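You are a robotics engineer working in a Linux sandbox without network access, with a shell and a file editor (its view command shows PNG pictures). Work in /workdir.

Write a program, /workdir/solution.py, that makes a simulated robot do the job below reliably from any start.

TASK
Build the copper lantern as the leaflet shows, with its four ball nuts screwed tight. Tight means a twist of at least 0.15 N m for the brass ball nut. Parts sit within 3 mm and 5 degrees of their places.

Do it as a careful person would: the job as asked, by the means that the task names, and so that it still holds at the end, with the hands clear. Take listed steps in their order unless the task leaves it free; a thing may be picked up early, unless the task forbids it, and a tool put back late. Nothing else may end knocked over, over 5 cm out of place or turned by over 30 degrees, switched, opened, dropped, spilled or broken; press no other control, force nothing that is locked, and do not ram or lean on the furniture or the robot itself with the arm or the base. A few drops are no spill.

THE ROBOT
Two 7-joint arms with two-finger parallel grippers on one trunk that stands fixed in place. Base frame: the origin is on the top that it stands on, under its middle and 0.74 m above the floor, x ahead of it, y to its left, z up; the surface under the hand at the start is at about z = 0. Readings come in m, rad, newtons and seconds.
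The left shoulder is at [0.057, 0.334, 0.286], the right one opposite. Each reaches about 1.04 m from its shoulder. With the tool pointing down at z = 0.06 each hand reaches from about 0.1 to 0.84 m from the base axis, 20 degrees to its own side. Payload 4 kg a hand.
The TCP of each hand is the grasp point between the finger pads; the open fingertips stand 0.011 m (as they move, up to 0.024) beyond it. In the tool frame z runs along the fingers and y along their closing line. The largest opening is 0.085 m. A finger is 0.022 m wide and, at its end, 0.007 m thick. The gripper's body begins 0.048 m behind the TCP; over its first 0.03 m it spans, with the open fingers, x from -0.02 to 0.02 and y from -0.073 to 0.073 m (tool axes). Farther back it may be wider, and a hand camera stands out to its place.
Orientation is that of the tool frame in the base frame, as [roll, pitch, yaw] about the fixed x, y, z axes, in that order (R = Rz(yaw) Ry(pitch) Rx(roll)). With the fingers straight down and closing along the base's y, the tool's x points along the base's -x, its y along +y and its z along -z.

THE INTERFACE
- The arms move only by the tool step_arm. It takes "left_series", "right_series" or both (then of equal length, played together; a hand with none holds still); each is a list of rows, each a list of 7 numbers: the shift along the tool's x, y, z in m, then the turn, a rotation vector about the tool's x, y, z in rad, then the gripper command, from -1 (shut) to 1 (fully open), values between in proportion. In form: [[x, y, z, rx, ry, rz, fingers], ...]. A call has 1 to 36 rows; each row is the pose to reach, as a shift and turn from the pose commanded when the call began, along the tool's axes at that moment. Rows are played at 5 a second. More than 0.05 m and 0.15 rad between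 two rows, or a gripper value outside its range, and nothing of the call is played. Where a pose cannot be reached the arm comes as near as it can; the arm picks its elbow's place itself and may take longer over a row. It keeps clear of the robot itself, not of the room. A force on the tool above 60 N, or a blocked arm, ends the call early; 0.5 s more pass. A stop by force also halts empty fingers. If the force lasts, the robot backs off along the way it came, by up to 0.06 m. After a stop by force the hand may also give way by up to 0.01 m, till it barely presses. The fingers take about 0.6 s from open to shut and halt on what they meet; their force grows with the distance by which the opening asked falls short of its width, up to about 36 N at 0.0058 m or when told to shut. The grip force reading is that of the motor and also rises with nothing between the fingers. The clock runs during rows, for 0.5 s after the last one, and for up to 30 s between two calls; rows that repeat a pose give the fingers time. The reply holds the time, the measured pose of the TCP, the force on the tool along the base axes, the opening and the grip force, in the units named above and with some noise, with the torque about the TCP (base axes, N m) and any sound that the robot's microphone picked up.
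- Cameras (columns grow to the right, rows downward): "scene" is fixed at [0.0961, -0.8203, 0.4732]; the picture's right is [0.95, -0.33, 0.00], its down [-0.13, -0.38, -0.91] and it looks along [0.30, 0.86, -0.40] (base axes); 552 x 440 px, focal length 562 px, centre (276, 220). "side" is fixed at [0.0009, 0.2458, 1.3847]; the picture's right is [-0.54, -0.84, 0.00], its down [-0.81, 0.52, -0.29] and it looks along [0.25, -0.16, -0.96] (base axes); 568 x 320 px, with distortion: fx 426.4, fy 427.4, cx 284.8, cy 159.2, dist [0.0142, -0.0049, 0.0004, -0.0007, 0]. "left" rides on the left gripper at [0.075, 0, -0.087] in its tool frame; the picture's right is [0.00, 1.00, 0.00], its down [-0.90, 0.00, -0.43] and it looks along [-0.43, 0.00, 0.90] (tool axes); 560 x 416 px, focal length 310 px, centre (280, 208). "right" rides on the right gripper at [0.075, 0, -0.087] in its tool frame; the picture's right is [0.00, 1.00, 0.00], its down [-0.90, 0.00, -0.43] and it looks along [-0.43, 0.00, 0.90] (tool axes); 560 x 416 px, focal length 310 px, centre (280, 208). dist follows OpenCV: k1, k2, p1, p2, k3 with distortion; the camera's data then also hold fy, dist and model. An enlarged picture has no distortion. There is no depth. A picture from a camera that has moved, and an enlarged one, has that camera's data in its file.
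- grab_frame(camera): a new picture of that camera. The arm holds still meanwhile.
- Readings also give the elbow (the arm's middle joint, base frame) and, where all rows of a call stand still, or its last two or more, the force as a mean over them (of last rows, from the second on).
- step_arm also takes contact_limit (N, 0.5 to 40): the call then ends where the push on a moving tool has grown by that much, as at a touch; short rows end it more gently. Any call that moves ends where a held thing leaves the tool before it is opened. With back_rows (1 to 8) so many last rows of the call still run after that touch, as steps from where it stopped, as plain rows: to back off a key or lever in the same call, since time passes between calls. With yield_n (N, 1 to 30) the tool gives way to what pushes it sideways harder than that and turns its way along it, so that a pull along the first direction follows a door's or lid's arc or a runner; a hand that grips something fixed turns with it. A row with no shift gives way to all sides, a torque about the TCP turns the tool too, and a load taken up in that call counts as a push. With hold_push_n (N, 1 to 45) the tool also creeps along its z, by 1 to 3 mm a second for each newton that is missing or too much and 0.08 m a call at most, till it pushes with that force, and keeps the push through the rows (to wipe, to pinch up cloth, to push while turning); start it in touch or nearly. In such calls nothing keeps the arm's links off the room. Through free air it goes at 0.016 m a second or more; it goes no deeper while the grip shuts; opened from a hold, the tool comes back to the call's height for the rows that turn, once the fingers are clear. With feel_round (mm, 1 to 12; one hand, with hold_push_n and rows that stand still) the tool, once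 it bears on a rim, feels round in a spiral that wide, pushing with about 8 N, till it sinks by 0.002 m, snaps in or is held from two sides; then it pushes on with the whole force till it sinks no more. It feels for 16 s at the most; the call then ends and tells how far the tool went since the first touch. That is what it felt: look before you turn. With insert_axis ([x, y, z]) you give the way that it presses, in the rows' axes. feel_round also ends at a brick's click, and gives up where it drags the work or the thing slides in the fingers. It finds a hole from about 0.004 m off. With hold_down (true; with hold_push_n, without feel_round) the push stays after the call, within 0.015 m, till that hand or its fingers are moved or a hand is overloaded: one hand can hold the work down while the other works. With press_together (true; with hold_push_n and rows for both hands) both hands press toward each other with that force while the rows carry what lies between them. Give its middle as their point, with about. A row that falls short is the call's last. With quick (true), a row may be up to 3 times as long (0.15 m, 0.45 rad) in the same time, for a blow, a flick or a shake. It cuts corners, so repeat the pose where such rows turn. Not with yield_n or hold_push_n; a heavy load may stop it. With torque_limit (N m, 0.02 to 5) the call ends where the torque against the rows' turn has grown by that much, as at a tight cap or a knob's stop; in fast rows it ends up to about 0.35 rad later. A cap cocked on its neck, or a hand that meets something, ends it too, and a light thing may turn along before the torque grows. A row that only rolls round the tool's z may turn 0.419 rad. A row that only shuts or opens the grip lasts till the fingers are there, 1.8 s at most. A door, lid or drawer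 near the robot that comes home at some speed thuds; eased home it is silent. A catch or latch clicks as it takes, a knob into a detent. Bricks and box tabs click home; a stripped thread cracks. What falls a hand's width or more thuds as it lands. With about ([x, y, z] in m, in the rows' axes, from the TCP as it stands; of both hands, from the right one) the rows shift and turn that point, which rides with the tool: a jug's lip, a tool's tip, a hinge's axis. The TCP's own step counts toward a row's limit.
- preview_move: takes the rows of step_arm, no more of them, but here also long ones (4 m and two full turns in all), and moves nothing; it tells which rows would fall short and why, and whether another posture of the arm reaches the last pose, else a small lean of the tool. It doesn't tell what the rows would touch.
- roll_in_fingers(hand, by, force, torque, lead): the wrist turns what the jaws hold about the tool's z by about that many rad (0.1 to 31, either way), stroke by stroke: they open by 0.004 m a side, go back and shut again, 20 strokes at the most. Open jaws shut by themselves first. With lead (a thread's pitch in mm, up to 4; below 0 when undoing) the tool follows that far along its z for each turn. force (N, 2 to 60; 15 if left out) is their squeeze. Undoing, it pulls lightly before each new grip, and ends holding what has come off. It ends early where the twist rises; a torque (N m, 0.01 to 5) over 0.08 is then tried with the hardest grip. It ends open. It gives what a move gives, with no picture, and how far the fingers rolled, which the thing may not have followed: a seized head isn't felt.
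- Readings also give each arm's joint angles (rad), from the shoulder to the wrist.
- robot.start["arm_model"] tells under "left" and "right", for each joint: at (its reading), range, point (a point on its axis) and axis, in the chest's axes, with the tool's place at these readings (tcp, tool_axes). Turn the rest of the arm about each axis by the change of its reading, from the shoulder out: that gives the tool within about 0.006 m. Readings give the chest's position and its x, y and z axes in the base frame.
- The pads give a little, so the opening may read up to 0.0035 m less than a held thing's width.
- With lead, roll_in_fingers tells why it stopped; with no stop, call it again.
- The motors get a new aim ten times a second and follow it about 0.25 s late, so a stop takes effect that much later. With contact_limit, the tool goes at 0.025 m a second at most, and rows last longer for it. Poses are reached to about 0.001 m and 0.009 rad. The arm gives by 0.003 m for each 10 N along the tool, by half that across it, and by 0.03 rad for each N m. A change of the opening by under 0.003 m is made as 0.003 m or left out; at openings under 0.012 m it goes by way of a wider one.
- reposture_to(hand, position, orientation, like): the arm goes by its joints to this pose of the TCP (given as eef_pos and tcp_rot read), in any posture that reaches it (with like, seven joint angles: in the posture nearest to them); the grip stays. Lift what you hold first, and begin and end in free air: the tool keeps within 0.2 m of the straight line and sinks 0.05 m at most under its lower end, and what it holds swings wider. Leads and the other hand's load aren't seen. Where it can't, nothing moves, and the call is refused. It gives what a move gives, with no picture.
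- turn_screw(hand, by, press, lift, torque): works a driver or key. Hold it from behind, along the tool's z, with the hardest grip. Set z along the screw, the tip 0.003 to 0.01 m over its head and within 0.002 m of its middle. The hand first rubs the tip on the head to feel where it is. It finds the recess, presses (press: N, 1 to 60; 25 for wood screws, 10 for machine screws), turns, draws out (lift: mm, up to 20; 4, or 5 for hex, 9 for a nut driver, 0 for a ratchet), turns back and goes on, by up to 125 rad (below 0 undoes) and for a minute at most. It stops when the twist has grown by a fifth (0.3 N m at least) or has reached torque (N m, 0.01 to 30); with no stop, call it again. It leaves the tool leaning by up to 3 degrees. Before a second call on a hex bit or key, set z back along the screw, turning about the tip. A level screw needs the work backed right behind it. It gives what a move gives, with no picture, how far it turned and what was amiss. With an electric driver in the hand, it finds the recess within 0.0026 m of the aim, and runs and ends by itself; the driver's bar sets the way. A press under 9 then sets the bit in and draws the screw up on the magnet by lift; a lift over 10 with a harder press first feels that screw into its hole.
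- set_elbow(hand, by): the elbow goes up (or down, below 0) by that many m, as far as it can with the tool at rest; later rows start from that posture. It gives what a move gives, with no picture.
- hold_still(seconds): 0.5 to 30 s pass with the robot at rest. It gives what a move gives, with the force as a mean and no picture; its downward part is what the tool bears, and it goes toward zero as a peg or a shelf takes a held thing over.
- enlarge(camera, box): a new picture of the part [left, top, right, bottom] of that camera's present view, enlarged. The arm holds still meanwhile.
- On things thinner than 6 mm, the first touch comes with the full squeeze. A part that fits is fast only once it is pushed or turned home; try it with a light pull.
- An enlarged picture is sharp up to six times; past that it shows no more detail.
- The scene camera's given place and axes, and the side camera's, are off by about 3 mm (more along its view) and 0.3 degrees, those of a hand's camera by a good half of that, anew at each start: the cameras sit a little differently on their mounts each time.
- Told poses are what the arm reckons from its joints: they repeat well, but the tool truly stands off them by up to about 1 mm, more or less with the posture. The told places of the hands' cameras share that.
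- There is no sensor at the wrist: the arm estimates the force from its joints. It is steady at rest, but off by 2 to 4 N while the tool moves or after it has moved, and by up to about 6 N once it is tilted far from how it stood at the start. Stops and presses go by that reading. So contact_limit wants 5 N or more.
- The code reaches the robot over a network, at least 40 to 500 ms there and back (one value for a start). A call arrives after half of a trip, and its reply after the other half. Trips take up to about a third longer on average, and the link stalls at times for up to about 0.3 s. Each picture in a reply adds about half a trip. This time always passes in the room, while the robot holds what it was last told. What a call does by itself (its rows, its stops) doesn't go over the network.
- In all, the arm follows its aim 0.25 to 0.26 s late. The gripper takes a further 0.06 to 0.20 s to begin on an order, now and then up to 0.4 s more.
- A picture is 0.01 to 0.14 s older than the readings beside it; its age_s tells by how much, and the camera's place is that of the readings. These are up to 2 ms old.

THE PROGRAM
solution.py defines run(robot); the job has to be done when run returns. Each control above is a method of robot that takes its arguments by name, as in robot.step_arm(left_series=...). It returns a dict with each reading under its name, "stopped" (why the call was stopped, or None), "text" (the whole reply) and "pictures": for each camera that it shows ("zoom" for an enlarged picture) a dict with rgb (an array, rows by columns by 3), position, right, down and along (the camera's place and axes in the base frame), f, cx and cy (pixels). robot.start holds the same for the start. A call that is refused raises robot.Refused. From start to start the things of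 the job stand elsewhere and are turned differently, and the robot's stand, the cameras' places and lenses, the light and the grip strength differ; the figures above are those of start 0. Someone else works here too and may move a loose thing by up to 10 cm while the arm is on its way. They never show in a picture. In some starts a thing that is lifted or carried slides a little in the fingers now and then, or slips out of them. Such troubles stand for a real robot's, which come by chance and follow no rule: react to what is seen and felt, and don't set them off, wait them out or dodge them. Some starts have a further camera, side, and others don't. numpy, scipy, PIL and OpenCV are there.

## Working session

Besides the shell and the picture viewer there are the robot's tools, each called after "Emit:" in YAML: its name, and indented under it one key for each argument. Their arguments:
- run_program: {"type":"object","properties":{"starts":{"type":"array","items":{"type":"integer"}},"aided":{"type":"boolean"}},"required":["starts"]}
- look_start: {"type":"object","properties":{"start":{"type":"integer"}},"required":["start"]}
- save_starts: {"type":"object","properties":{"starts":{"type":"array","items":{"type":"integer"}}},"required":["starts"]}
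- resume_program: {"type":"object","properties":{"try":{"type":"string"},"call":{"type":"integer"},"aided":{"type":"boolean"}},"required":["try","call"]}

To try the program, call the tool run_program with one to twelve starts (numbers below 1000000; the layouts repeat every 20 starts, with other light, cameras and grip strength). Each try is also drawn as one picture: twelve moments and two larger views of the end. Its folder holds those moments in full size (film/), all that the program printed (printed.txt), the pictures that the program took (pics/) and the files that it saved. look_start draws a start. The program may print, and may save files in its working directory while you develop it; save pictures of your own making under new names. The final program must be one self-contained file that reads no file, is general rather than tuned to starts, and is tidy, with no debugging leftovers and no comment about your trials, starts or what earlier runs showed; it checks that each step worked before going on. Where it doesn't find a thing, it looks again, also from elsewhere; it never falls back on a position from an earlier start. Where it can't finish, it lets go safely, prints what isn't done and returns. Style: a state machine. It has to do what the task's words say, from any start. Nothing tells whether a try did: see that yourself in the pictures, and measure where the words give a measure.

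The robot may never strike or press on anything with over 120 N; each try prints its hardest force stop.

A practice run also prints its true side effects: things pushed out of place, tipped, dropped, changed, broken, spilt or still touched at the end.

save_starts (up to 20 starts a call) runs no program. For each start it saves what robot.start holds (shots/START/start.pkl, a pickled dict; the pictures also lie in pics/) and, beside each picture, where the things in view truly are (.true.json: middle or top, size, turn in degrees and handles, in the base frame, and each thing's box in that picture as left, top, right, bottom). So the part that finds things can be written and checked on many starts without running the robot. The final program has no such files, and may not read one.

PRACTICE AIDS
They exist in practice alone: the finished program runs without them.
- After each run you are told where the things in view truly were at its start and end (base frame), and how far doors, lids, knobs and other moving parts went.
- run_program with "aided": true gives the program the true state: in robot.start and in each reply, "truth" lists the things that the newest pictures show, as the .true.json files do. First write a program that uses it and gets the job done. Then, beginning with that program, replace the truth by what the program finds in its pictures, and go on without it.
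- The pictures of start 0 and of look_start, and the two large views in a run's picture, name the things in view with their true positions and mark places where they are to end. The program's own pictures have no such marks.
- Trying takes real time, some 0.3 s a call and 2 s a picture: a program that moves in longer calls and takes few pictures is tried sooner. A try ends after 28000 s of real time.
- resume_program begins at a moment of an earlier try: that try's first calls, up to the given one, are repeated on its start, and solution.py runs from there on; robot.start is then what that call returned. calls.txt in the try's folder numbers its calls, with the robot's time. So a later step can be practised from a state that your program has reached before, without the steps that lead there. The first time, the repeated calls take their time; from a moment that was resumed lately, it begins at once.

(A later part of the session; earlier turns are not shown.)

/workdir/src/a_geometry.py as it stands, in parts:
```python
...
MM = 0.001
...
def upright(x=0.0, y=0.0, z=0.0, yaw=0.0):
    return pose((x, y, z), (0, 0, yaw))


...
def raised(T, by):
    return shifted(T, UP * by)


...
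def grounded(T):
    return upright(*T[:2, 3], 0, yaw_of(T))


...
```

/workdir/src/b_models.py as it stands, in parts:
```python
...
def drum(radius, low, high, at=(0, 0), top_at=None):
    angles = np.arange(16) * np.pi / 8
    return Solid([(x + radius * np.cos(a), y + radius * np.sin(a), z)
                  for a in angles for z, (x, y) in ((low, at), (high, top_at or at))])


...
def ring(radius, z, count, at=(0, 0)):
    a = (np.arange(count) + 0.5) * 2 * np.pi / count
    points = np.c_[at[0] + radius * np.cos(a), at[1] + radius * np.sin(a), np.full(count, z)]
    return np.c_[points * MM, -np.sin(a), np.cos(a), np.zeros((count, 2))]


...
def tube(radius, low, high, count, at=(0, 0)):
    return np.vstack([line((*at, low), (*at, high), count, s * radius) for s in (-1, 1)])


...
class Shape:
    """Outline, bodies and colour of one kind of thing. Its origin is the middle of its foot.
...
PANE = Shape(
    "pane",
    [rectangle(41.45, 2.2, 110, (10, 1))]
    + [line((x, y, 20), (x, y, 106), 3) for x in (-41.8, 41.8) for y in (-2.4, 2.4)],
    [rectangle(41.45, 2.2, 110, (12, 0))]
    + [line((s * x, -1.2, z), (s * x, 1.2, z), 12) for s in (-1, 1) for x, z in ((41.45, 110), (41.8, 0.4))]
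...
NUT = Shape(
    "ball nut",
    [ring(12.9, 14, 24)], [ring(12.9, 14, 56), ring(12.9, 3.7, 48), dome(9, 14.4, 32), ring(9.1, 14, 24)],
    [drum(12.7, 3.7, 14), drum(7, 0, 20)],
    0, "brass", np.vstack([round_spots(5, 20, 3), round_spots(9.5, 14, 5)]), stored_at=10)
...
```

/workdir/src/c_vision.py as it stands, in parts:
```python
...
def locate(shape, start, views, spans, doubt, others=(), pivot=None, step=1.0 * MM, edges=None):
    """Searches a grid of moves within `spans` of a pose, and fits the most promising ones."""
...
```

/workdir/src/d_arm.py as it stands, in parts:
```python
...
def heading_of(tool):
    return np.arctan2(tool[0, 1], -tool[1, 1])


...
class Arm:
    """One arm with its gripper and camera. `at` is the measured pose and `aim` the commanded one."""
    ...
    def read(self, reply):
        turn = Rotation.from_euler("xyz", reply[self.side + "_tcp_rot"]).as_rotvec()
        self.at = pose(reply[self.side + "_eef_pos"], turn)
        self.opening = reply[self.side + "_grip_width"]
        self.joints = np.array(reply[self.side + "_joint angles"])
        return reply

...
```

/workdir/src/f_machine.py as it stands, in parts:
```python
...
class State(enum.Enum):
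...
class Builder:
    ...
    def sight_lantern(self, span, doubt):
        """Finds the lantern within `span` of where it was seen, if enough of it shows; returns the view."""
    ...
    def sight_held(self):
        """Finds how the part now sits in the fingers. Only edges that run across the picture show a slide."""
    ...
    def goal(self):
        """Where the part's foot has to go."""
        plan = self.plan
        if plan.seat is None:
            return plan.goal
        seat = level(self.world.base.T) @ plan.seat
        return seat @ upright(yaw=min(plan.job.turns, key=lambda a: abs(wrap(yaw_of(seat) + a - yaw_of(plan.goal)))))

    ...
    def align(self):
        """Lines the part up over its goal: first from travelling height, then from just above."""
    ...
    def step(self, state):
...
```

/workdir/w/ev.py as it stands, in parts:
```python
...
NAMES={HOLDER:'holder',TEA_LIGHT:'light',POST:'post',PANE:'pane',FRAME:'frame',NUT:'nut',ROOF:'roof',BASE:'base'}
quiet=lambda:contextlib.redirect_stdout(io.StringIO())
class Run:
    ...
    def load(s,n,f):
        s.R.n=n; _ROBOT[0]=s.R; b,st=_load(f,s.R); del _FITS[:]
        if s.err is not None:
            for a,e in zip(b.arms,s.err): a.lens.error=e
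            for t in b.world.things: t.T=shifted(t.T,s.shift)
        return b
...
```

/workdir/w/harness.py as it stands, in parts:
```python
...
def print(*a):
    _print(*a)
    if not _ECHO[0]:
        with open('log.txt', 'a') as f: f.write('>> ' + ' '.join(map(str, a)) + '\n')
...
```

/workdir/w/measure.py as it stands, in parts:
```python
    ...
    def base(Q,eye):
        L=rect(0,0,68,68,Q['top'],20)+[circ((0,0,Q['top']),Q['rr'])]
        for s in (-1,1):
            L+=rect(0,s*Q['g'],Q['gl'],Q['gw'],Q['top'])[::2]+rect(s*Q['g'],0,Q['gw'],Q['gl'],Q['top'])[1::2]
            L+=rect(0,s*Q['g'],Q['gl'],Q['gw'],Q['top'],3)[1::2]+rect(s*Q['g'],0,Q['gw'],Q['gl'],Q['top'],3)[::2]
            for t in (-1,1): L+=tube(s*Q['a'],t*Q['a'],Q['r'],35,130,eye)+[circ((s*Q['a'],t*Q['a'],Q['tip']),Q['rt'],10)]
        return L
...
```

View /workdir/w/a.png

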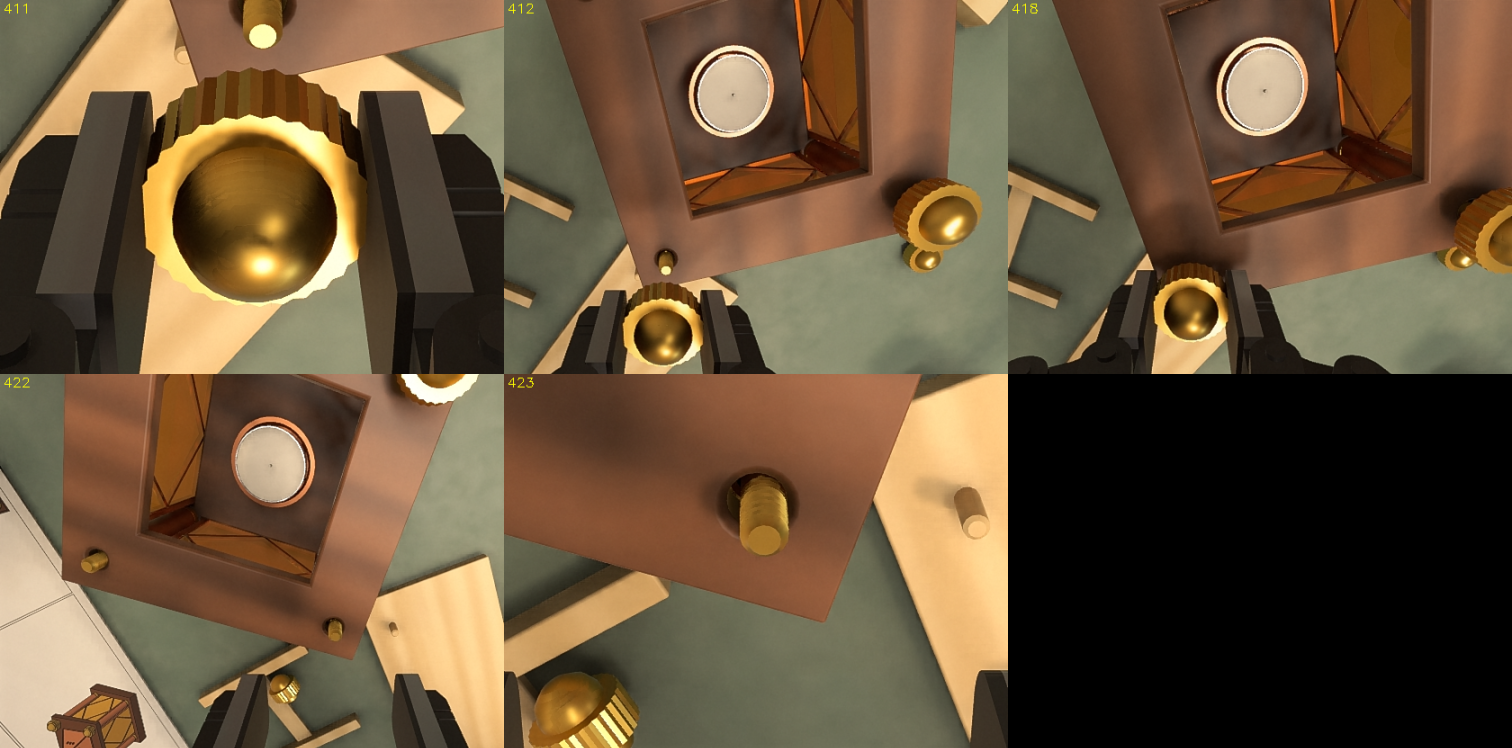

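```bash
cd /workdir/w; cat t_ov.py | head -40; cat > t_rod.py <<'E'
exec(open('ev.py').read())
TIP=Shape('rod tip',[ring(2,145,24),tube(3,136.5,143,8)],[],[drum(3,130,144),drum(2,144,145)])
runs=sorted(os.path.basename(f) for a in sys.argv[1:] for f in glob.glob('/workdir/runs/%s*'%a))
for run in runs:
    r=Run(run)
    for i,(n,st,f) in enumerate(r.cks):
        if st!='ALIGN' or r.cks[i+1][1]!='INSERT': continue
        b=r.load(n,f)
        if b.plan.thing.shape is not NUT or b.plan.seat is None: continue
        with quiet():
            b.sight_held(); v0=_FITS[-1][3][0]; v=b.sight_lantern(7*MM,10*MM)
        g=b.goal(); A=upright(yaw=heading_of(v.tool))[:3,:3]; rod=grounded(g); out=[]
        hid=[(NUT.solids,b.plan.thing.T,.7*MM)]
        for w in (v,v0):
            with quiet(): m=locate(TIP,rod,[w],(2*MM,2*MM,0,0,0,0),[3*MM,3*MM,1e-5,1e-6,1e-6,1e-6],hid,pivot=raised(rod,.145),step=.7*MM)
            out.append('%.2f/%d [%4.1f %4.1f]'%(m.share,m.count,*(A.T@(m.T-rod)[:3,3]*1e3)[:2]))
        n2,_,f2=r.cks[i+2]; b2=r.load(n2,f2); foot=b2.plan.arm.at@b2.held if b2.held is not None else g
        b1=r.load(*r.cks[i+1][::2]); hov=b1.plan.arm.at@b1.held
        print(run[4:],n,b.plan.arm.side[0],*out,'hover [%4.1f %4.1f]'%tuple((A.T@(hov-g)[:3,3]*1e3)[:2]),'touch [%4.1f %4.1f %4.1f]'%tuple(A.T@(foot-raised(g,.1425-g[2,3]+b.world.base.T[2,3]))[:3,3]*1e3),'base z %.1f'%(b.world.base.T[2,3]*1e3))
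E
python3 t_rod.py 018 017 > o1.txt 2>&1; cat o1.txt
```

```text
exec(open('rp.py').read().split("if __name__")[0])
# overlays straight from checkpoints: run, then state-checkpoint numbers
def one(run,n):
    folder='/workdir/runs/'+run; R=_Replay(folder,n); b,st=_restore(folder,n,R); k=len(_FITS)
    try: _drive(b,st,R,False,lambda b,s,first=[1]:not (first and first.pop()))
    except KeyboardInterrupt: pass
    return _FITS[k:]
if __name__=='__main__':
    ims=[]
    for spec in sys.argv[2:]:
        n,*idx=spec.split(':'); F=one(sys.argv[1],int(n)); ims+=[overlay(F[int(i)]) for i in idx or [0]]
    mont(ims,cols=min(3,len(ims)),scale=.85)
start10 365 r 0.81/40 [-0.5 -0.2] 0.89/40 [-0.4 -0.2] hover [ 0.9 -0.0] touch [-0.7 -0.1 -0.8] base z -0.1
start10 391 l 0.99/40 [ 0.6 -0.2] 1.00/38 [ 0.6 -0.2] hover [ 0.0  0.3] touch [ 0.0 -0.1  0.1] base z -0.6
start10 416 r 0.82/40 [ 0.2  0.1] 0.98/40 [ 0.2  0.1] hover [ 0.2 -0.6] touch [ 0.4  0.3 -0.6] base z -0.0
start10 459 r 1.00/40 [ 0.7  0.1] 1.00/38 [ 0.6  0.1] hover [ 0.1 -1.2] touch [ 0.2 -0.5  0.4] base z -0.6
start11 359 r 0.94/40 [ 0.2 -0.1] 0.98/40 [-0.1 -0.2] hover [-0.2 -0.5] touch [-0.7 -0.3  0.9] base z -1.4
start11 383 r 0.76/40 [-0.4 -0.1] 1.00/40 [-0.4 -0.2] hover [ 0.1 -0.0] touch [-0.4  0.0 -0.7] base z 0.2
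start11 408 l 1.00/40 [ 0.0  0.3] 1.00/38 [ 0.0  0.3] hover [ 0.7  0.5] touch [-0.5  0.9 -0.6] base z -0.1
start11 452 l 1.00/40 [-0.3  0.2] 1.00/40 [-0.3  0.2] hover [ 0.0 -0.2] touch [-1.0  0.2 -0.9] base z 0.4
start12 348 r 0.95/40 [-0.0 -0.4] 1.00/40 [-0.0 -0.4] hover [-0.2 -0.2] touch [-0.5 -0.3 -0.3] base z 0.3
start12 372 r 0.97/40 [-0.0 -0.0] 1.00/40 [ 0.0 -0.1] hover [ 0.1 -0.1] touch [-0.8 -0.2 -1.2] base z 0.4
start12 396 l 1.00/40 [ 0.6  0.5] 1.00/40 [ 0.6  0.4] hover [ 0.3  0.2] touch [ 0.0  0.6 -0.7] base z 0.4
start12 421 l 1.00/40 [ 0.7  0.1] 1.00/38 [ 0.7 -0.0] hover [ 0.2 -0.1] touch [-0.1  0.2 -0.4] base z -0.1
start13 373 l 0.92/40 [ 0.4 -0.3] 1.00/38 [ 0.3 -0.3] hover [-0.2 -0.1] touch [-0.3 -0.5 -0.1] base z -0.5
start13 425 l 0.92/40 [-0.1 -0.3] 1.00/40 [-0.1 -0.3] hover [-0.2  0.5] touch [-0.8  0.1 -0.5] base z -0.2
start13 468 l 0.92/40 [ 0.0 -0.3] 1.00/40 [ 0.0 -0.4] hover [-0.1  0.3] touch [ 0.2 -0.6 -1.0] base z -0.1
start13 514 l 0.90/40 [-0.2  0.1] 1.00/40 [-0.2  0.1] hover [ 0.0  0.2] touch [ 0.1  0.3 -1.0] base z 0.1
start14 370 r 1.00/40 [-0.1  0.3] 1.00/40 [-0.1  0.3] hover [ 0.2 -0.3] touch [ 0.3  0.8 -1.2] base z 0.3
start14 394 r 1.00/40 [ 0.5 -0.3] 1.00/40 [ 0.5 -0.3] hover [-0.4 -0.4] touch [-0.2 -0.5  0.1] base z -0.6
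start14 421 l 0.97/40 [ 0.3 -0.2] 0.97/40 [ 0.3 -0.3] hover [ 0.3  0.1] touch [-0.1  0.2 -0.1] base z -0.5
start14 445 l 0.88/40 [-0.7 -0.0] 0.98/38 [-0.5 -0.0] hover [ 0.0 -0.3] touch [-0.3 -0.6 -0.6] base z 0.1
start15 349 l 0.94/40 [ 0.2 -0.1] 0.97/40 [ 0.2 -0.2] hover [ 0.4  0.3] touch [-1.0  0.2 -0.1] base z -0.3
start15 377 r 0.91/40 [-0.3  0.6] 0.88/38 [-0.4  0.5] hover [-0.1  0.3] touch [-0.3  0.8 -0.1] base z -0.3
start15 429 l 1.00/40 [ 0.7 -0.2] 1.00/34 [ 0.7 -0.2] hover [ 0.2 -0.1] touch [-0.3 -0.3 -0.8] base z 0.2
start15 474 r 0.97/40 [-0.1 -0.4] 1.00/38 [-0.1 -0.5] hover [-0.4  0.6] touch [-0.5 -0.7 -0.9] base z 0.2
start16 341 r 0.95/40 [-0.9  0.5] 0.92/40 [-0.8  0.5] hover [ 0.7  0.4] touch [-0.8  0.8 -0.9] base z 0.2
start16 369 l 0.95/40 [ 0.5 -0.0] 0.97/40 [ 0.5 -0.0] hover [ 0.1  0.3] touch [ 0.1  0.2  0.4] base z -0.7
start16 392 l 0.95/40 [-0.1 -0.4] 1.00/40 [-0.1 -0.4] hover [ 0.4  0.1] touch [-0.4  0.4 -0.6] base z 0.2
start16 417 r 1.00/40 [-0.6  0.2] 1.00/40 [-0.6  0.2] hover [-0.9 -0.4] touch [-1.1 -1.1 -0.9] base z 0.0
start17 352 l 1.00/40 [ 0.2  0.3] 1.00/40 [ 0.1  0.3] hover [-0.0  0.0] touch [ 0.1  0.3 -0.7] base z -0.0
start17 404 l 0.95/40 [ 0.2 -0.2] 1.00/38 [ 0.1 -0.2] hover [ 0.0  0.2] touch [-0.2 -0.3  0.3] base z -0.6
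start17 431 r 1.00/40 [ 0.3  0.0] 1.00/40 [ 0.3 -0.0] hover [ 0.3 -0.2] touch [-0.0 -0.7 -1.0] base z 0.5
start17 455 r 1.00/40 [-0.1  0.1] 1.00/40 [-0.0  0.1] hover [ 0.2 -0.0] touch [-0.3  0.3 -1.0] base z 0.5
start18 373 r 0.86/40 [ 0.1  0.7] 1.00/36 [ 0.1  0.6] hover [ 0.2 -0.1] touch [-0.1  0.8 -0.3] base z -0.0
start18 395 r 1.00/40 [ 0.4 -0.3] 1.00/34 [ 0.4 -0.2] hover [ 0.0 -0.2] touch [-0.7 -0.2 -0.2] base z -0.4
start18 419 r 1.00/40 [-0.5 -0.3] 1.00/40 [-0.5 -0.3] hover [ 0.0  0.0] touch [-1.0 -0.2 -1.3] base z 0.6
start18 467 r 1.00/40 [ 0.5 -0.2] 1.00/40 [ 0.4 -0.2] hover [-0.2  0.2] touch [ 0.1  0.0 -0.7] base z 0.2
start19 373 r 0.76/40 [-0.0  0.7] 0.83/40 [-0.0  0.6] hover [ 0.1 -0.1] touch [-0.6  0.6 -0.5] base z 0.0
start19 396 l 0.97/40 [ 0.6 -0.2] 1.00/34 [ 0.6 -0.2] hover [ 0.2 -0.0] touch [ 0.0  0.4 -0.9] base z 0.3
start19 420 r 1.00/40 [-0.7 -0.4] 1.00/40 [-0.7 -0.4] hover [ 0.1  0.1] touch [-0.8 -0.6  0.1] base z -0.4
start19 463 r 0.82/40 [-0.4  0.2] 0.86/36 [-0.2  0.2] hover [-0.2  0.5] touch [-0.7  0.3 -0.9] base z 0.5
start22 380 l 0.95/40 [ 0.6  0.5] 1.00/34 [ 0.6  0.4] hover [ 0.3 -0.2] touch [ 0.3  0.6 -0.5] base z -0.2
start22 407 r 0.75/40 [ 0.1 -0.2] 0.82/40 [ 0.1 -0.3] hover [ 0.2 -0.2] touch [-0.1 -0.2 -0.0] base z -0.0
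start22 450 r 0.97/40 [ 0.1 -0.1] 1.00/40 [ 0.1 -0.1] hover [-0.8 -0.5] touch [-0.6 -0.3 -0.5] base z -0.2
start22 499 r 1.00/40 [-0.2 -0.2] 1.00/40 [-0.1 -0.3] hover [ 0.3  0.1] touch [-0.7 -0.2 -0.9] base z 0.5
start23 382 l 0.97/40 [ 0.2 -0.4] 1.00/35 [ 0.2 -0.4] hover [ 0.1 -1.1] touch [-0.7 -0.5 -1.1] base z -0.0
start23 410 r 1.00/40 [ 0.7  0.4] 1.00/40 [ 0.7  0.4] hover [ 0.4  0.1] touch [-0.4  0.7 -0.3] base z -0.1
start23 494 l 0.87/40 [ 0.2  0.3] 1.00/38 [ 0.2  0.3] hover [ 0.1 -0.0] touch [-0.7  0.4 -0.5] base z -0.6
start23 540 r 0.95/40 [ 0.0  0.3] 0.99/40 [-0.0  0.3] hover [ 0.4  0.1] touch [-0.6  0.1 -0.9] base z 0.3
start20 388 r 0.89/40 [ 0.4  0.1] 0.93/40 [ 0.4  0.1] hover [ 0.5  0.1] touch [ 0.5  0.1  0.1] base z -0.8
start20 415 l 0.95/40 [ 0.1 -0.6] 0.97/40 [ 0.1 -0.7] hover [ 0.1  0.2] touch [ 0.2 -0.5 -0.6] base z 0.4
start20 440 r 1.00/34 [-0.2  0.6] 1.00/35 [-0.2  0.5] hover [ 0.1 -0.7] touch [-0.3  0.3 -0.9] base z 0.2
start20 493 r 0.97/40 [-0.6 -0.2] 1.00/40 [-0.6 -0.2] hover [-0.5 -0.1] touch [-0.4 -1.0 -0.5] base z -0.4
start21 363 l 1.00/40 [-0.4 -0.5] 1.00/40 [-0.4 -0.4] hover [-1.1  0.3] touch [-1.2 -0.0 -0.5] base z 0.2
start21 390 r 1.00/40 [-0.5 -0.1] 1.00/40 [-0.5 -0.1] hover [ 0.2 -0.3] touch [-0.2 -0.3 -0.8] base z 0.4
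start21 417 l 1.00/40 [ 0.3 -0.1] 1.00/40 [ 0.3 -0.1] hover [ 0.2  0.3] touch [-0.2 -0.4  0.0] base z -0.2
start21 464 l 1.00/40 [ 0.2 -0.2] 1.00/39 [ 0.2 -0.2] hover [-0.2 -0.4] touch [-0.1 -0.1 -0.9] base z 0.5
start24 366 r 0.87/40 [ 0.1  0.7] 0.81/40 [ 0.0  0.7] hover [ 0.4 -0.3] touch [-0.8 -0.0 -0.5] base z 0.0
start24 393 l 0.97/40 [ 0.6  0.4] 1.00/40 [ 0.5  0.3] hover [ 0.2 -0.1] touch [ 0.5  0.3 -0.7] base z -0.0
start24 420 r 1.00/40 [-0.2 -0.2] 1.00/40 [-0.2 -0.2] hover [ 0.0  0.1] touch [-0.4 -0.7 -0.6] base z -0.1
start24 444 l 0.95/40 [-0.3 -0.2] 1.00/40 [-0.2 -0.2] hover [ 0.1  0.2] touch [-0.9  0.3 -0.7] base z 0.2
start25 355 r 0.75/40 [-0.1  0.3] 0.83/40 [-0.1  0.2] hover [ 0.2  0.0] touch [-0.2  0.4 -0.5] base z 0.1
start25 379 r 0.97/37 [-0.7 -0.3] 1.00/36 [-0.7 -0.2] hover [ 0.3  0.1] touch [-0.8 -0.6 -0.2] base z -0.3
start25 404 l 0.95/40 [ 0.9 -0.1] 1.00/40 [ 1.0 -0.2] hover [-0.1  0.7] touch [ 0.0  0.1  0.1] base z -0.6
start25 432 r 1.00/40 [-0.6  0.3] 1.00/40 [-0.7  0.3] hover [ 0.0 -0.1] touch [-0.8  0.5 -0.7] base z 0.2
start26 345 r 0.91/40 [ 0.4  0.3] 0.88/40 [ 0.4  0.2] hover [-0.0 -0.2] touch [ 0.0  0.2 -0.5] base z -0.2
start26 371 l 0.95/40 [ 0.6 -0.3] 0.97/40 [ 0.6 -0.4] hover [-0.7  0.9] touch [ 0.5  0.1  0.3] base z -1.0
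start26 397 r 1.00/40 [ 0.6 -0.3] 1.00/40 [ 0.6 -0.3] hover [-0.5  0.5] touch [-0.3 -0.1  0.1] base z -0.6
start26 421 r 0.97/40 [-0.7 -0.0] 1.00/40 [-0.7 -0.1] hover [ 0.6  0.1] touch [-0.8  0.3 -1.1] base z 0.6
start27 353 l 0.97/40 [-0.1  0.4] 1.00/40 [-0.1  0.4] hover [-0.2  0.2] touch [-0.4  0.1 -0.4] base z 0.1
start27 377 r 0.99/40 [-0.3 -0.5] 0.92/40 [-0.2 -0.4] hover [-0.3 -0.1] touch [-0.1 -0.2 -0.1] base z -0.3
start27 422 l 1.00/40 [ 0.6  0.0] 1.00/40 [ 0.6  0.0] hover [ 0.1 -0.4] touch [ 0.2  0.2  0.3] base z -0.5
start27 466 l 0.97/40 [-0.0  0.0] 1.00/40 [-0.1  0.0] hover [ 0.1 -0.0] touch [-0.4  0.0 -0.9] base z 0.2
start28 365 r 1.00/40 [ 1.0  0.0] 1.00/40 [ 0.9  0.0] hover [-0.8 -0.4] touch [-0.2 -0.3 -0.5] base z -0.2
start28 394 l 1.00/40 [-0.0 -0.4] 1.00/30 [-0.1 -0.3] hover [-0.2  0.2] touch [ 0.1 -0.4 -0.9] base z 0.4
start28 419 r 1.00/40 [ 0.5  0.1] 1.00/38 [ 0.5  0.1] hover [ 0.1 -0.4] touch [ 0.3  0.2  0.0] base z -0.7
start28 466 l 1.00/40 [-0.3  0.0] 1.00/38 [-0.3 -0.0] hover [-0.4 -0.9] touch [-0.9 -0.3 -0.6] base z 0.4
start29 348 r 1.00/40 [ 0.4 -0.2] 1.00/40 [ 0.4 -0.2] hover [ 0.3  0.1] touch [ 0.2  0.1 -0.0] base z -0.3
start29 372 l 0.97/40 [ 0.0 -0.6] 1.00/40 [ 0.1 -0.6] hover [ 0.7 -0.0] touch [-0.3 -0.7 -1.1] base z 0.1
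start29 400 r 0.97/40 [-0.4 -0.1] 1.00/40 [-0.4 -0.1] hover [ 0.1  0.2] touch [-0.2 -0.5 -0.5] base z -0.1
start29 425 l 0.92/40 [-0.2 -0.5] 1.00/40 [-0.2 -0.5] hover [ 0.3  0.0] touch [-1.0 -0.3 -1.3] base z 0.4
start30 353 r 0.88/40 [-0.6  0.3] 0.92/35 [-0.5  0.2] hover [-0.1  0.0] touch [-0.8  0.5 -0.8] base z 0.1
start30 377 r 0.71/40 [ 0.2 -0.4] 0.98/40 [ 0.2 -0.4] hover [ 0.1  0.5] touch [-0.7 -0.6 -0.8] base z -0.2
start30 404 l 0.90/40 [ 0.1  0.2] 1.00/40 [ 0.1  0.1] hover [ 0.3  0.4] touch [-0.5  0.1 -0.8] base z 0.3
start30 454 r 1.00/40 [ 0.5  0.2] 1.00/34 [ 0.5  0.2] hover [-0.3  0.3] touch [-0.0 -0.2 -0.9] base z -0.1
start31 385 r 0.83/40 [ 0.5  0.3] 0.99/40 [ 0.3  0.2] hover [-0.4  0.3] touch [-0.3 -0.1 -0.0] base z -0.3
start31 409 r 0.80/40 [ 0.0  0.1] 0.99/38 [ 0.1  0.1] hover [ 0.5 -0.4] touch [-0.4  0.4 -0.8] base z 0.1
start31 436 l 0.97/40 [-0.2  0.3] 1.00/40 [-0.2  0.2] hover [-0.1 -0.1] touch [ 0.2  0.7 -0.5] base z -0.1
start31 480 l 0.97/40 [-0.4  0.3] 1.00/40 [-0.4  0.2] hover [-0.5 -0.4] touch [-1.3  0.1 -1.1] base z 0.5
start32 359 r 0.95/40 [ 0.3 -0.1] 1.00/40 [ 0.2 -0.0] hover [ 0.4  0.1] touch [-0.5 -0.1 -0.1] base z -0.7
start32 383 r 0.97/40 [ 0.2  0.6] 1.00/40 [ 0.3  0.6] hover [ 0.1 -0.0] touch [-0.2  0.7 -0.7] base z -0.5
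start32 410 l 0.97/40 [-1.1 -0.4] 0.97/40 [-1.0 -0.5] hover [ 0.2  0.2] touch [ 0.1  0.1  1.4] base z 0.3
start32 455 l 0.92/40 [-0.9 -0.5] 1.00/40 [-0.9 -0.5] hover [ 0.2 -0.1] touch [-1.2 -0.3 -1.1] base z 0.1
start33 374 l 1.00/40 [ 0.3 -0.2] 1.00/36 [ 0.3 -0.2] hover [ 0.1 -0.1] touch [-0.6 -0.2 -0.1] base z -0.5
start33 420 l 0.97/40 [-0.3 -0.2] 1.00/40 [-0.3 -0.2] hover [-0.2  0.8] touch [-1.5  0.1 -1.1] base z 0.4
start33 466 l 0.97/40 [ 0.1 -0.4] 1.00/40 [ 0.1 -0.4] hover [ 0.0 -0.2] touch [-0.1 -0.6 -0.4] base z -0.2
start33 511 l 0.97/40 [-0.0 -0.2] 1.00/40 [-0.0 -0.2] hover [ 0.4  0.3] touch [ 0.3  0.3 -1.2] base z 0.5
```

```bash
cd /workdir/w; grep -n ">>" ../runs/018_start2[01]/log.txt; python3 lg.py 018_start20 268 330 | cut -c1-200
```

```text
../runs/018_start20/log.txt:255:>> CHECK: the pane sits 2 mm off its place
../runs/018_start20/log.txt:281:>> INSERT: the pane stopped 5 mm too high
../runs/018_start20/log.txt:460:>> The lantern is built.
../runs/018_start21/log.txt:269:>> INSERT: the pane stopped 11 mm too high
../runs/018_start21/log.txt:442:>> The lantern is built.
 #268 preview_move: left hand would fall short: row 6, 7, 8, 9, 10, 11, 12, 13 (row 6: joint 6, 7 at its end (1 is at the shoulder); short by 0.003 m and 0.541 rad; another posture of the arm reaches 
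#269 t=562 APPROACH pane left cost 0.5 lean 0 [330.6 -166.1 6.2]
 #271 l pane 1.00/120 [1.5 -0.9 0.4] [2 0 3]
#274 t=577 GRASP
 #275 l pane 0.98/107 [-1. 0.7 -0.3] [-1 -0 0]
#277 t=580 CARRY
#279 t=589 ALIGN
 #280 fit pane 0.97/42 [0.3 -0.0 -0.1] [0 2 -0]  TRUE pane(381,64,230 y-82 t0)
 #280 l pane 0.96/42 [0.3 -0.0 -5.1] [0 2 -0]
 #280 fit pane 0.99/76 [0.0 0.1 -0.0] [-1 0 0]
 #281 l lantern 0.83/556 [-0.0 -0.2 -0.3] [0 -2 -1]
 #288 l lantern 0.83/358 [0.5 0.7 -0.7] [-5 -0 0]  TRUE pane(381,65,85 y-82 t0)
#291 t=609 INSERT
 #292 row 21 (left hand): touch
 touched True at -0.6 mm
 #293 l lantern 0.82/378 [-0.1 -0.1 -0.3] [-4 -1 -0]  TRUE pane(380,64,69 y-82 t0)
#293 t=614 RELEASE
#296 t=621 CHECK
 #297 l lantern 0.82/653 [-0.7 0.0 -0.3] [-2 -2 1]  TRUE pane(382,64,69 y-81 t2)
 #298 l pane 0.97/92 [-0.1 0.3 -0.3] [-41 -3 0]
 #298 l pane 0.93/98 [-20.9 -5.8 4.9] [14 -184 -3]
 off [1.8 0.2 0.2] 2.371394102800749
 #298 l pane 0.94/116 [0.2 -0.3 -0.0] [-0 -1 0]
 #298 l pane 0.88/92 [-0.0 0.1 -0.3] [-39 -2 -1]
 #298 l pane 0.98/74 [0.0 -0.6 -0.1] [2 -1 -7]
>> CHECK: the pane sits 2 mm off its place
#298 t=621 REGRIP
#302 t=631 RELEASE
#305 t=638 CHECK
 #306 l lantern 0.83/655 [0.4 -0.1 -0.3] [-2 -1 -2]
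 #307 l pane 0.94/86 [0.0 0.1 -0.1] [0 -2 -2]
 #307 l pane 0.98/84 [-7.8 0.9 8.7] [-6 -64 1]
 off [-0.1 -0.2 0.1] 0.16929697912391453
 #307 l pane 0.93/116 [0.1 -0.2 0.2] [0 -1 0]
 #307 l pane 0.96/88 [0.1 -0.1 -0.2] [3 -2 -0]
 #307 l pane 0.97/74 [0.0 -0.4 0.1] [0 0 -4]
#307 t=638 CHOOSE
#309 t=643 APPROACH pane right cost 0.1 lean 0 [334.7 -214.8 5.5]
 #311 l pane 0.99/120 [0.1 0. -0.2] [1 -0 3]
#314 t=658 GRASP
 #315 l pane 0.96/116 [-0.1 0.4 -0.4] [-4 -0 -6]
#317 t=662 CARRY
#319 t=670 ALIGN
 #320 fit pane 0.95/42 [0.1 -0. 0.2] [0 -0 -0]  TRUE pane(277,51,230 y-82 t0)
 #320 l pane 0.95/42 [0.1 -0.0 -4.5] [0 7 -0]
 #320 fit pane 0.97/76 [0. 0.5 0.] [-4 0 1]
 #321 l lantern 0.83/514 [1.9 -0.0 0.0] [-0 1 0]
 #327 l lantern 0.83/342 [-0.1 -0.0 -0.5] [1 1 -2]  TRUE pane(278,49,81 y-81 t0)
#330 t=689 INSERT
```

```bash
cd /workdir/w; python3 lg.py 018_start21 284 330 | cut -c1-200; cat t_slide.py
```

```text
#284 t=606 APPROACH pane right cost 1.1 lean -10 [269.9 -290.1 6.0]
 #286 l pane 0.99/119 [0.5 0.5 0.1] [-3 0 4]
#289 t=620 GRASP
 #290 l pane 0.92/115 [-0.3 -0.0 -0.] [-5 0 -6]
#292 t=623 CARRY
#294 t=632 ALIGN
 #295 fit pane 0.83/42 [-0.1 -0.0 -0.0] [0 -0 -0]  TRUE pane(110,-154,230 y122 t0)
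 #295 l pane 0.95/42 [-2.0 -0.0 -4.3] [0 -6 -0]
 #295 fit pane 0.97/72 [0.0 0.0 -0.0] [-0 0 0]
 #296 l lantern 0.82/545 [-0.3 -0.2 0.5] [1 -1 -0]
 #302 l lantern 0.79/331 [-0.3 0.5 -0.1] [0 0 0]  TRUE pane(109,-154,87 y122 t0)
#305 t=650 INSERT
 #306 row 9 (right hand): touch
 touched True at 10.8 mm
>> INSERT: the pane stopped 11 mm too high
#306 t=653 RECOVER
#306 t=653 CARRY
#308 t=658 ALIGN
 #309 fit pane 1.00/42 [0.6 -0.0 -0.3] [0 3 -0]
 #309 l pane 1.00/42 [0.9 -0.0 -6.0] [0 9 -0]
 #309 fit pane 0.98/72 [0. -0.0 -0.0] [0 0 -0]
 #310 l lantern 0.83/522 [0.3 0.0 0.2] [0 -1 -0]
 #317 l lantern 0.79/331 [-0.1 -0.1 -0.0] [0 -0 2]  TRUE pane(111,-154,87 y122 t0)
#320 t=678 INSERT
 #321 row 19 (right hand): touch
 touched True at -0.6 mm
 #322 l lantern 0.79/273 [0.0 0.0 0.0] [0 -1 -1]  TRUE pane(110,-154,69 y122 t0)
#322 t=682 RELEASE
#325 t=688 CHECK
 #326 l lantern 0.80/620 [-0.0 -0.1 0.4] [-0 -0 -3]
 #327 l pane 0.89/85 [0.0 0.7 -0.0] [-5 -0 11]
 #327 l pane 1.00/66 [3.2 -0.5 4.7] [6 33 10]
 off [0.2 0.3 0.0] 0.40470616644373614
 #327 l pane 0.94/83 [0.1 -0.2 0.1] [3 0 6]
 #327 l pane 0.99/90 [0.5 0.3 -0.7] [-7 -4 7]
 #327 l pane 0.94/116 [0.0 0.0 -0.6] [-0 -1 0]
 #327 l pane 0.95/96 [-0.5 -0.6 0.1] [1 -9 3]
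#327 t=688 CHOOSE
#330 t=696 APPROACH top frame left cost 0.9 lean 0 [482.3 74.1 11.8]
exec(open('t_ov.py').read().split("\nif __name__")[0])
NAMES={HOLDER:'holder',TEA_LIGHT:'light',POST:'post',PANE:'pane',FRAME:'frame',NUT:'nut',ROOF:'roof'}
for run in sys.argv[1:]:
    folder='/workdir/runs/'+run; R=_Replay(folder,0); out=[]
    for f in sorted(glob.glob(folder+'/ck/*_ALIGN.pkl')):
        n=int(os.path.basename(f)[:4]); b,s=_load(f,R); arm=b.plan.arm; sh=b.plan.job.shape
        r=R.items.get(n+1,(0,{}))[1]
        if not r.get('truth'): continue
        want=apply(arm.at@inv(b.plan.grip),UP*{NUT:.0115,TEA_LIGHT:.0095}.get(sh,sh.height/2))
        ts=[t for t in r['truth'] if t['name'].endswith(NAMES[sh])]
        if not ts: continue
        t=min(ts,key=lambda t:norm(np.array(t['centre'])-want)); d=arm.at[:3,:3].T@(np.array(t['centre'])-want)*1e3
        if norm(d)>2.2 or t['tilt']>1: out.append('#%d %s (%.0f,%.0f,%.0f) t%d'%(n,NAMES[sh],*d,t['tilt']))
    g=[]
    for k in (3,5,20,22):
        ks=[j for j in sorted(R.items) if R.items[j][0]=='enlarge']; im=R.get(ks[{3:0,5:1,20:5,22:6}[k]])['pictures']['zoom']['rgb']; sm=cv2.GaussianBlur(im.astype(np.float32),(0,0),.8); p=(sm[:-3]+(sm[1:-2]+sm[2:-1])/2+sm[3:])/3; g.append(np.percentile(norm(p[:,1:]-p[:,:-1]),35))
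    print(run,'grain',np.array(g),'|',' '.join(out))
```

```bash
cd /workdir/w; cat > t_nudge.py <<'E'
exec(open('ev.py').read())
runs=sorted(os.path.basename(f) for a in sys.argv[2:] for f in glob.glob('/workdir/runs/%s*'%a))
_play=Arm.play; OUT=[]
def play(self,path,**o):
    r=_play(self,path,**o); OUT.append((self.aim.copy(),self.at.copy(),len(path),bool(o))); return r
Arm.play=play
for run in runs:
    r=Run(run)
    for i,(n,st,f) in enumerate(r.cks):
        if st!='ALIGN' or r.cks[i+1][1]!='INSERT': continue
        b=r.load(n,f)
        if NAMES[b.plan.thing.shape]!=sys.argv[1] or b.plan.seat is None: continue
        del OUT[:]
        with quiet(): b.align(); g=b.goal(); held=b.held; b.step(State.INSERT)
        print(run[4:],n,b.plan.arm.side[0],' '.join('%s%.0f a(%.1f,%.1f) m(%.1f,%.1f)'%('G' if o else 'n' if k==4 else 's',(at@held)[2,3]*1e3,*((aim@held-g)[:2,3]*1e3),*((at@held-g)[:2,3]*1e3)) for aim,at,k,o in OUT))
E
python3 t_nudge.py nut 018_start2 | head -32
```

```text
start20 388 r s175 a(0.0,0.0) m(-0.5,0.1) n175 a(0.2,-0.0) m(0.4,0.1) n175 a(-0.1,-0.1) m(-0.5,0.2) G156 a(0.0,0.0) m(0.5,0.5) n156 a(-0.4,-0.4) m(-0.6,-0.4) n156 a(0.1,-0.0) m(0.2,0.5) G142 a(0.1,-0.0) m(0.2,0.5)
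start20 415 l s175 a(0.0,0.0) m(-0.0,-0.4) G158 a(0.0,0.0) m(-0.1,-0.5) n158 a(0.1,0.4) m(-0.3,0.5) n158 a(0.3,-0.0) m(0.2,0.0) G142 a(0.3,-0.0) m(-0.3,-0.5)
start20 440 r s174 a(0.0,0.0) m(0.0,0.8) n174 a(-0.0,-0.4) m(0.3,-0.4) n174 a(-0.2,-0.1) m(0.3,-0.5) G157 a(0.0,0.0) m(0.7,0.1) n157 a(-0.6,-0.1) m(-0.5,0.0) n157 a(-0.2,-0.1) m(0.7,-0.2) G142 a(-0.2,-0.1) m(-0.4,-0.1)
start20 493 r s175 a(0.0,0.0) m(0.3,-0.1) G157 a(0.0,0.0) m(-0.1,0.5) n157 a(0.1,-0.4) m(-0.1,0.5) n157 a(0.1,-0.9) m(-0.2,-0.5) G142 a(0.1,-0.9) m(0.5,-0.9)
start21 363 l s175 a(0.0,0.0) m(-0.2,-0.4) G157 a(0.0,0.0) m(0.1,-0.6) n157 a(-0.1,0.5) m(0.1,-0.6) n157 a(-0.2,0.9) m(-0.1,1.1) G142 a(-0.2,0.9) m(-0.4,1.1)
start21 390 r s175 a(0.0,0.0) m(0.2,0.2) G158 a(0.0,0.0) m(0.4,-0.0) G142 a(0.0,0.0) m(0.1,-0.4)
start21 417 l s175 a(0.0,0.0) m(0.3,-0.2) G157 a(0.0,0.0) m(0.2,-0.4) n157 a(-0.2,0.3) m(-0.4,0.2) n157 a(0.1,0.1) m(0.3,-0.2) G142 a(0.1,0.1) m(-0.4,0.2)
start21 464 l s175 a(0.0,0.0) m(-0.4,-0.5) n175 a(0.2,0.3) m(0.3,0.1) G158 a(0.0,0.0) m(0.4,-0.4) n158 a(-0.3,0.3) m(-0.4,-0.0) G142 a(-0.3,0.3) m(-0.2,0.0)
start24 366 r s175 a(0.0,0.0) m(0.0,-0.1) G158 a(0.0,0.0) m(-0.4,0.0) n158 a(0.4,-0.0) m(-0.4,0.0) n157 a(0.7,-0.0) m(0.5,0.1) G142 a(0.7,-0.0) m(-0.4,-0.6)
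start24 393 l s175 a(0.0,0.0) m(0.6,-0.4) n175 a(-0.3,0.2) m(0.6,-0.4) n175 a(-0.8,0.5) m(-0.3,0.1) G157 a(0.0,0.0) m(0.1,-0.2) G142 a(0.0,0.0) m(0.6,-0.1)
start24 420 r s175 a(0.0,0.0) m(-0.1,0.2) G157 a(0.0,0.0) m(-0.0,0.1) G142 a(0.0,0.0) m(0.2,-0.8)
start24 444 l s175 a(0.0,0.0) m(-0.2,0.6) n175 a(0.1,-0.3) m(0.3,-0.5) n175 a(-0.1,0.1) m(0.3,-0.5) G158 a(0.0,0.0) m(0.2,0.1) G142 a(0.0,0.0) m(-0.6,0.7)
start25 355 r s175 a(0.0,0.0) m(0.6,-0.1) n175 a(-0.3,0.1) m(-0.4,-0.1) n175 a(0.1,0.2) m(-0.4,-0.1) G157 a(0.0,0.0) m(0.0,0.2) G142 a(0.0,0.0) m(-0.4,-0.1)
start25 379 r s175 a(0.0,0.0) m(0.3,-0.0) G157 a(0.0,0.0) m(0.2,0.3) G142 a(0.0,0.0) m(-0.2,-1.0)
start25 404 l s175 a(0.0,0.0) m(0.7,-0.1) n175 a(-0.4,0.0) m(-0.4,-0.5) n175 a(-0.1,0.4) m(-0.5,-0.4) G157 a(0.0,0.0) m(-0.7,-0.7) n157 a(0.5,0.5) m(0.5,0.3) n157 a(0.1,0.2) m(0.5,0.4) G142 a(0.1,0.2) m(0.1,0.0)
start25 432 r s175 a(0.0,0.0) m(0.2,0.2) G158 a(0.0,0.0) m(0.1,-0.0) G142 a(0.0,0.0) m(-0.7,-0.6)
start26 345 r s175 a(0.0,0.0) m(0.2,0.6) n174 a(-0.1,-0.3) m(-0.2,0.0) G157 a(0.0,0.0) m(0.1,-0.1) G142 a(0.0,0.0) m(-0.2,0.1)
start26 371 l s175 a(0.0,0.0) m(0.1,0.2) G157 a(0.0,0.0) m(-0.3,-0.4) n157 a(0.2,0.3) m(-0.3,-0.4) n156 a(0.5,0.6) m(0.4,1.0) G142 a(0.5,0.6) m(0.3,-0.3)
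start26 397 r s175 a(0.0,0.0) m(0.2,0.1) G157 a(0.0,0.0) m(0.4,0.1) n157 a(-0.3,-0.1) m(0.4,0.1) n157 a(-0.6,-0.1) m(-0.7,-0.0) G142 a(-0.6,-0.1) m(-0.1,-0.3)
start26 421 r s175 a(0.0,0.0) m(-0.8,0.2) n175 a(0.4,-0.1) m(0.7,-0.3) n175 a(-0.2,0.2) m(0.7,-0.3) G158 a(0.0,0.0) m(0.5,-0.7) n158 a(-0.4,0.6) m(0.2,0.5) n158 a(-0.6,0.2) m(0.3,0.5) G142 a(-0.6,0.2) m(-0.8,-0.4)
start27 353 l s175 a(0.0,0.0) m(-0.3,0.1) G157 a(0.0,0.0) m(0.0,0.3) G142 a(0.0,0.0) m(-0.1,0.4)
start27 377 r s174 a(0.0,0.0) m(0.2,-0.3) G157 a(0.0,0.0) m(0.4,0.4) n157 a(-0.3,-0.4) m(0.1,-0.4) G142 a(-0.3,-0.4) m(0.2,-0.2)
start27 422 l s175 a(0.0,0.0) m(0.3,-0.3) n175 a(-0.1,0.2) m(0.3,-0.2) G157 a(0.0,0.0) m(-0.3,-0.3) n157 a(0.3,0.2) m(-0.2,-0.3) G142 a(0.3,0.2) m(0.3,-0.0)
start27 466 l s175 a(0.0,0.0) m(-0.3,0.3) n175 a(0.2,-0.2) m(0.5,0.0) n175 a(-0.2,-0.2) m(0.6,0.0) G157 a(0.0,0.0) m(0.1,-0.1) G142 a(0.0,0.0) m(-0.2,0.3)
start28 365 r s175 a(0.0,0.0) m(0.8,0.4) n175 a(-0.4,-0.2) m(-0.5,-0.5) n175 a(-0.0,0.2) m(-0.6,-0.5) G157 a(0.0,0.0) m(0.0,0.4) n157 a(-0.0,-0.3) m(0.0,0.4) n157 a(-0.0,-0.6) m(-0.4,-0.8) G142 a(-0.0,-0.6) m(0.0,-0.3)
start28 394 l s175 a(0.0,0.0) m(-0.2,0.2) G157 a(0.0,0.0) m(0.1,0.3) G142 a(0.0,0.0) m(-0.3,-0.2)
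start28 419 r s176 a(0.0,0.0) m(0.4,0.3) n175 a(-0.2,-0.2) m(0.2,-0.2) G156 a(0.0,0.0) m(-0.6,-0.2) n156 a(0.5,0.1) m(0.4,-0.2) n156 a(0.2,0.3) m(0.4,-0.2) G142 a(0.2,0.3) m(0.0,0.4)
start28 466 l s175 a(0.0,0.0) m(-0.3,0.5) n175 a(0.1,-0.3) m(0.0,-0.7) n175 a(0.1,0.3) m(0.5,0.3) G158 a(0.0,0.0) m(0.2,-0.3) n158 a(-0.2,0.3) m(0.2,-0.3) n157 a(-0.4,0.5) m(-1.0,0.1) G142 a(-0.4,0.5) m(-0.6,0.8)
start29 348 r s175 a(0.0,0.0) m(1.0,0.4) n175 a(-0.5,-0.2) m(0.0,0.2) G157 a(0.0,0.0) m(0.1,0.3) G142 a(0.0,0.0) m(0.1,0.2)
start29 372 l s174 a(0.0,0.0) m(0.2,-0.7) n175 a(-0.1,0.3) m(0.1,0.4) n175 a(-0.2,-0.0) m(0.1,0.4) G157 a(0.0,0.0) m(-0.1,0.5) n157 a(0.1,-0.4) m(0.3,-0.6) n157 a(-0.2,0.0) m(0.3,-0.6) G141 a(-0.2,0.0) m(-0.8,-0.1)
start29 400 r s176 a(0.0,0.0) m(0.4,0.1) n176 a(-0.2,-0.1) m(-0.7,0.0) n175 a(0.4,-0.1) m(0.4,0.0) G158 a(0.0,0.0) m(-0.0,0.2) G142 a(0.0,0.0) m(0.1,-0.5)
start29 425 l s175 a(0.0,0.0) m(-0.4,0.9) n175 a(0.2,-0.5) m(0.3,-0.3) n175 a(-0.1,-0.2) m(0.3,-0.3) G158 a(0.0,0.0) m(0.3,-0.3) n158 a(-0.2,0.2) m(0.2,-0.3) G142 a(-0.2,0.2) m(-0.7,0.7)
```

```bash
cd /workdir/w; cat > t_nudge2.py <<'E'
exec(open('ev.py').read())
runs=sorted(os.path.basename(f) for a in sys.argv[1:] for f in glob.glob('/workdir/runs/%s*'%a))
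_play=Arm.play; OUT=[]
def play(self,path,**o):
    r=_play(self,path,**o); OUT.append((self.aim.copy(),self.at.copy(),len(path),bool(o))); return r
Arm.play=play
D={}
for run in runs:
    r=Run(run)
    for i,(n,st,f) in enumerate(r.cks):
        if st!='ALIGN' or r.cks[i+1][1]!='INSERT': continue
        b=r.load(n,f)
        if b.plan.seat is None or b.plan.thing.shape not in (NUT,PANE): continue
        del OUT[:]; held=b.held; r0=((b.plan.arm.at@held)-(b.plan.arm.aim@held))[:2,3]
        try:
            with quiet(): b.align(); g=b.goal(); b.step(State.INSERT)
        except Trouble: continue
        res=[((at@held)-(aim@held))[:2,3]*1e3 for aim,at,k,o in OUT]; tcp=[(at-aim)[:2,3]*1e3 for aim,at,k,o in OUT]
        G=[j for j,x in enumerate(OUT) if x[3]]
        D.setdefault(b.plan.thing.shape.name,[]).append(np.r_[r0*1e3,res[0],res[G[-2]],res[G[-1]-1],res[G[-1]],(OUT[-1][0]@b.held-g)[:2,3]*1e3 if b.held is not None else (0,0),tcp[G[-2]]])
for k,v in D.items():
    v=np.array(v).reshape(len(v),-1,2).transpose(0,2,1).reshape(-1,7); print(k,len(v),'mean',v.mean(0),'sd',v.std(0)); print(np.corrcoef(v.T))
E
python3 t_nudge2.py 018
```

```text
pane 100 mean [ 0.   -0.06  0.04  0.04 -0.    0.    0.03] sd [0.33 0.41 0.47 0.43 0.42 0.4  0.35]
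[[ 1.    0.32  0.05  0.11  0.12 -0.06  0.01]
 [ 0.32  1.    0.09  0.01  0.06 -0.02 -0.05]
 [ 0.05  0.09  1.    0.61  0.57 -0.68  0.83]
 [ 0.11  0.01  0.61  1.    0.57 -0.6   0.44]
 [ 0.12  0.06  0.57  0.57  1.   -0.72  0.43]
 [-0.06 -0.02 -0.68 -0.6  -0.72  1.   -0.48]
 [ 0.01 -0.05  0.83  0.44  0.43 -0.48  1.  ]]
ball nut 96 mean [ 0.09  0.1   0.03  0.07 -0.1  -0.01  0.03] sd [0.28 0.4  0.33 0.38 0.44 0.32 0.33]
[[ 1.    0.36  0.37  0.52  0.03 -0.31  0.38]
 [ 0.36  1.    0.05  0.18  0.24 -0.16  0.07]
 [ 0.37  0.05  1.    0.38  0.22 -0.72  0.98]
 [ 0.52  0.18  0.38  1.    0.04 -0.51  0.37]
 [ 0.03  0.24  0.22  0.04  1.   -0.23  0.21]
 [-0.31 -0.16 -0.72 -0.51 -0.23  1.   -0.71]
 [ 0.38  0.07  0.98  0.37  0.21 -0.71  1.  ]]
```

```bash
cd /workdir/w; python3 t_slide.py $(ls ../runs | grep -E '^01[678]') | cut -c1-220; grep -h "heard\|leaves\|left the" ../runs/01[2-8]*/log.txt | cut -c1-150 | sed 's/#[0-9]*//' | sort | uniq -c | sort -rn | head
```

```text
016_start8 grain [0.66 0.69 0.62 0.68] | #369 nut (-176,-13,174) t0
016_start9 grain [0.49 0.53 1.01 1.08] | #316 pane (1,0,-5) t0 #429 nut (-74,-73,39) t0
017_start10 grain [0.76 0.77 0.71 0.73] | #416 nut (-101,28,33) t0
017_start11 grain [0.7  0.75 0.57 0.58] | #383 nut (-75,74,32) t0
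017_start12 grain [0.56 0.55 0.65 0.74] | #348 nut (-157,-29,176) t0
017_start13 grain [0.52 0.48 0.54 0.56] | #491 nut (-66,-150,59) t0 #514 nut (51,90,33) t0
017_start14 grain [0.51 0.48 0.52 0.55] | #421 nut (-101,-27,32) t0
017_start15 grain [0.71 0.73 0.6  0.64] | #429 nut (-100,-27,33) t0
017_start16 grain [0.5  0.55 0.73 0.8 ] | #341 nut (165,-85,164) t0
017_start17 grain [0.7  0.73 0.99 1.11] | #455 nut (-103,0,33) t0
017_start18 grain [0.66 0.67 0.66 0.72] | #295 pane (1,-0,5) t1 #323 pane (1,0,16) t0 #373 nut (-135,-176,174) t0
017_start19 grain [0.62 0.66 0.51 0.56] | #265 pane (-3,0,1) t0 #373 nut (77,140,175) t0
017_start22 grain [0.58 0.59 0.68 0.66] | #236 pane (-3,-1,1) t0 #476 nut (-115,-41,13) t0 #499 nut (75,-72,33) t0
017_start23 grain [0.69 0.63 0.82 0.94] | #382 nut (-37,46,175) t0 #471 nut (2,-0,-1) t0 #519 nut (2,-0,-1) t0
018_start20 grain [0.52 0.56 0.89 0.89] | #333 pane (-1,0,5) t0 #362 frame (3,-0,-0) t0 #415 nut (2,1,-0) t1 #440 nut (50,90,32) t0
018_start21 grain [0.55 0.5  0.62 0.68] | #139 post (1,0,17) t1 #213 pane (0,0,8) t0 #240 pane (-1,-0,5) t0 #339 frame (1,-0,3) t1 #417 nut (-53,-90,32) t0
018_start24 grain [0.51 0.53 0.99 1.  ] | #420 nut (74,-73,33) t0
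018_start25 grain [0.66 0.68 0.76 0.77] | #404 nut (-72,72,32) t0
018_start26 grain [0.8  0.79 0.92 0.98] | #345 nut (-130,-46,175) t0
018_start27 grain [0.62 0.63 0.98 1.01] | #446 nut (-42,118,50) t0 #466 nut (-100,28,32) t0
018_start28 grain [0.9  0.95 0.86 0.92] | #394 nut (1,-104,32) t0
018_start29 grain [0.89 0.91 0.57 0.59] | #319 frame (0,-1,4) t0 #372 nut (-38,-142,33) t0 #452 roof (-0,1,6) t1
018_start30 grain [0.45 0.5  0.59 0.66] | #377 nut (-52,-89,32) t0
018_start31 grain [0.57 0.6  0.89 0.88] | #409 nut (-74,74,33) t0 #459 nut (1,-1,-1) t1
018_start32 grain [0.52 0.52 0.75 0.82] | #302 pane (0,0,6) t0 #333 frame (1,-1,4) t0 #359 nut (-157,-29,175) t0
018_start33 grain [0.5  0.53 0.86 0.9 ] | #489 nut (-67,-150,59) t0 #511 nut (-90,53,32) t0
      1 >> CARRY: left arm: stopped in row 8 (left hand): the held thing left the tool; the commanded pose is now the measured one
      1    step_arm: stopped in row 8 (left hand): the held thing left the tool; the commanded pose is now the measured one
      1    roll_in_fingers: heard: thud | fingers rolled: 0.995 | strokes: 1
```

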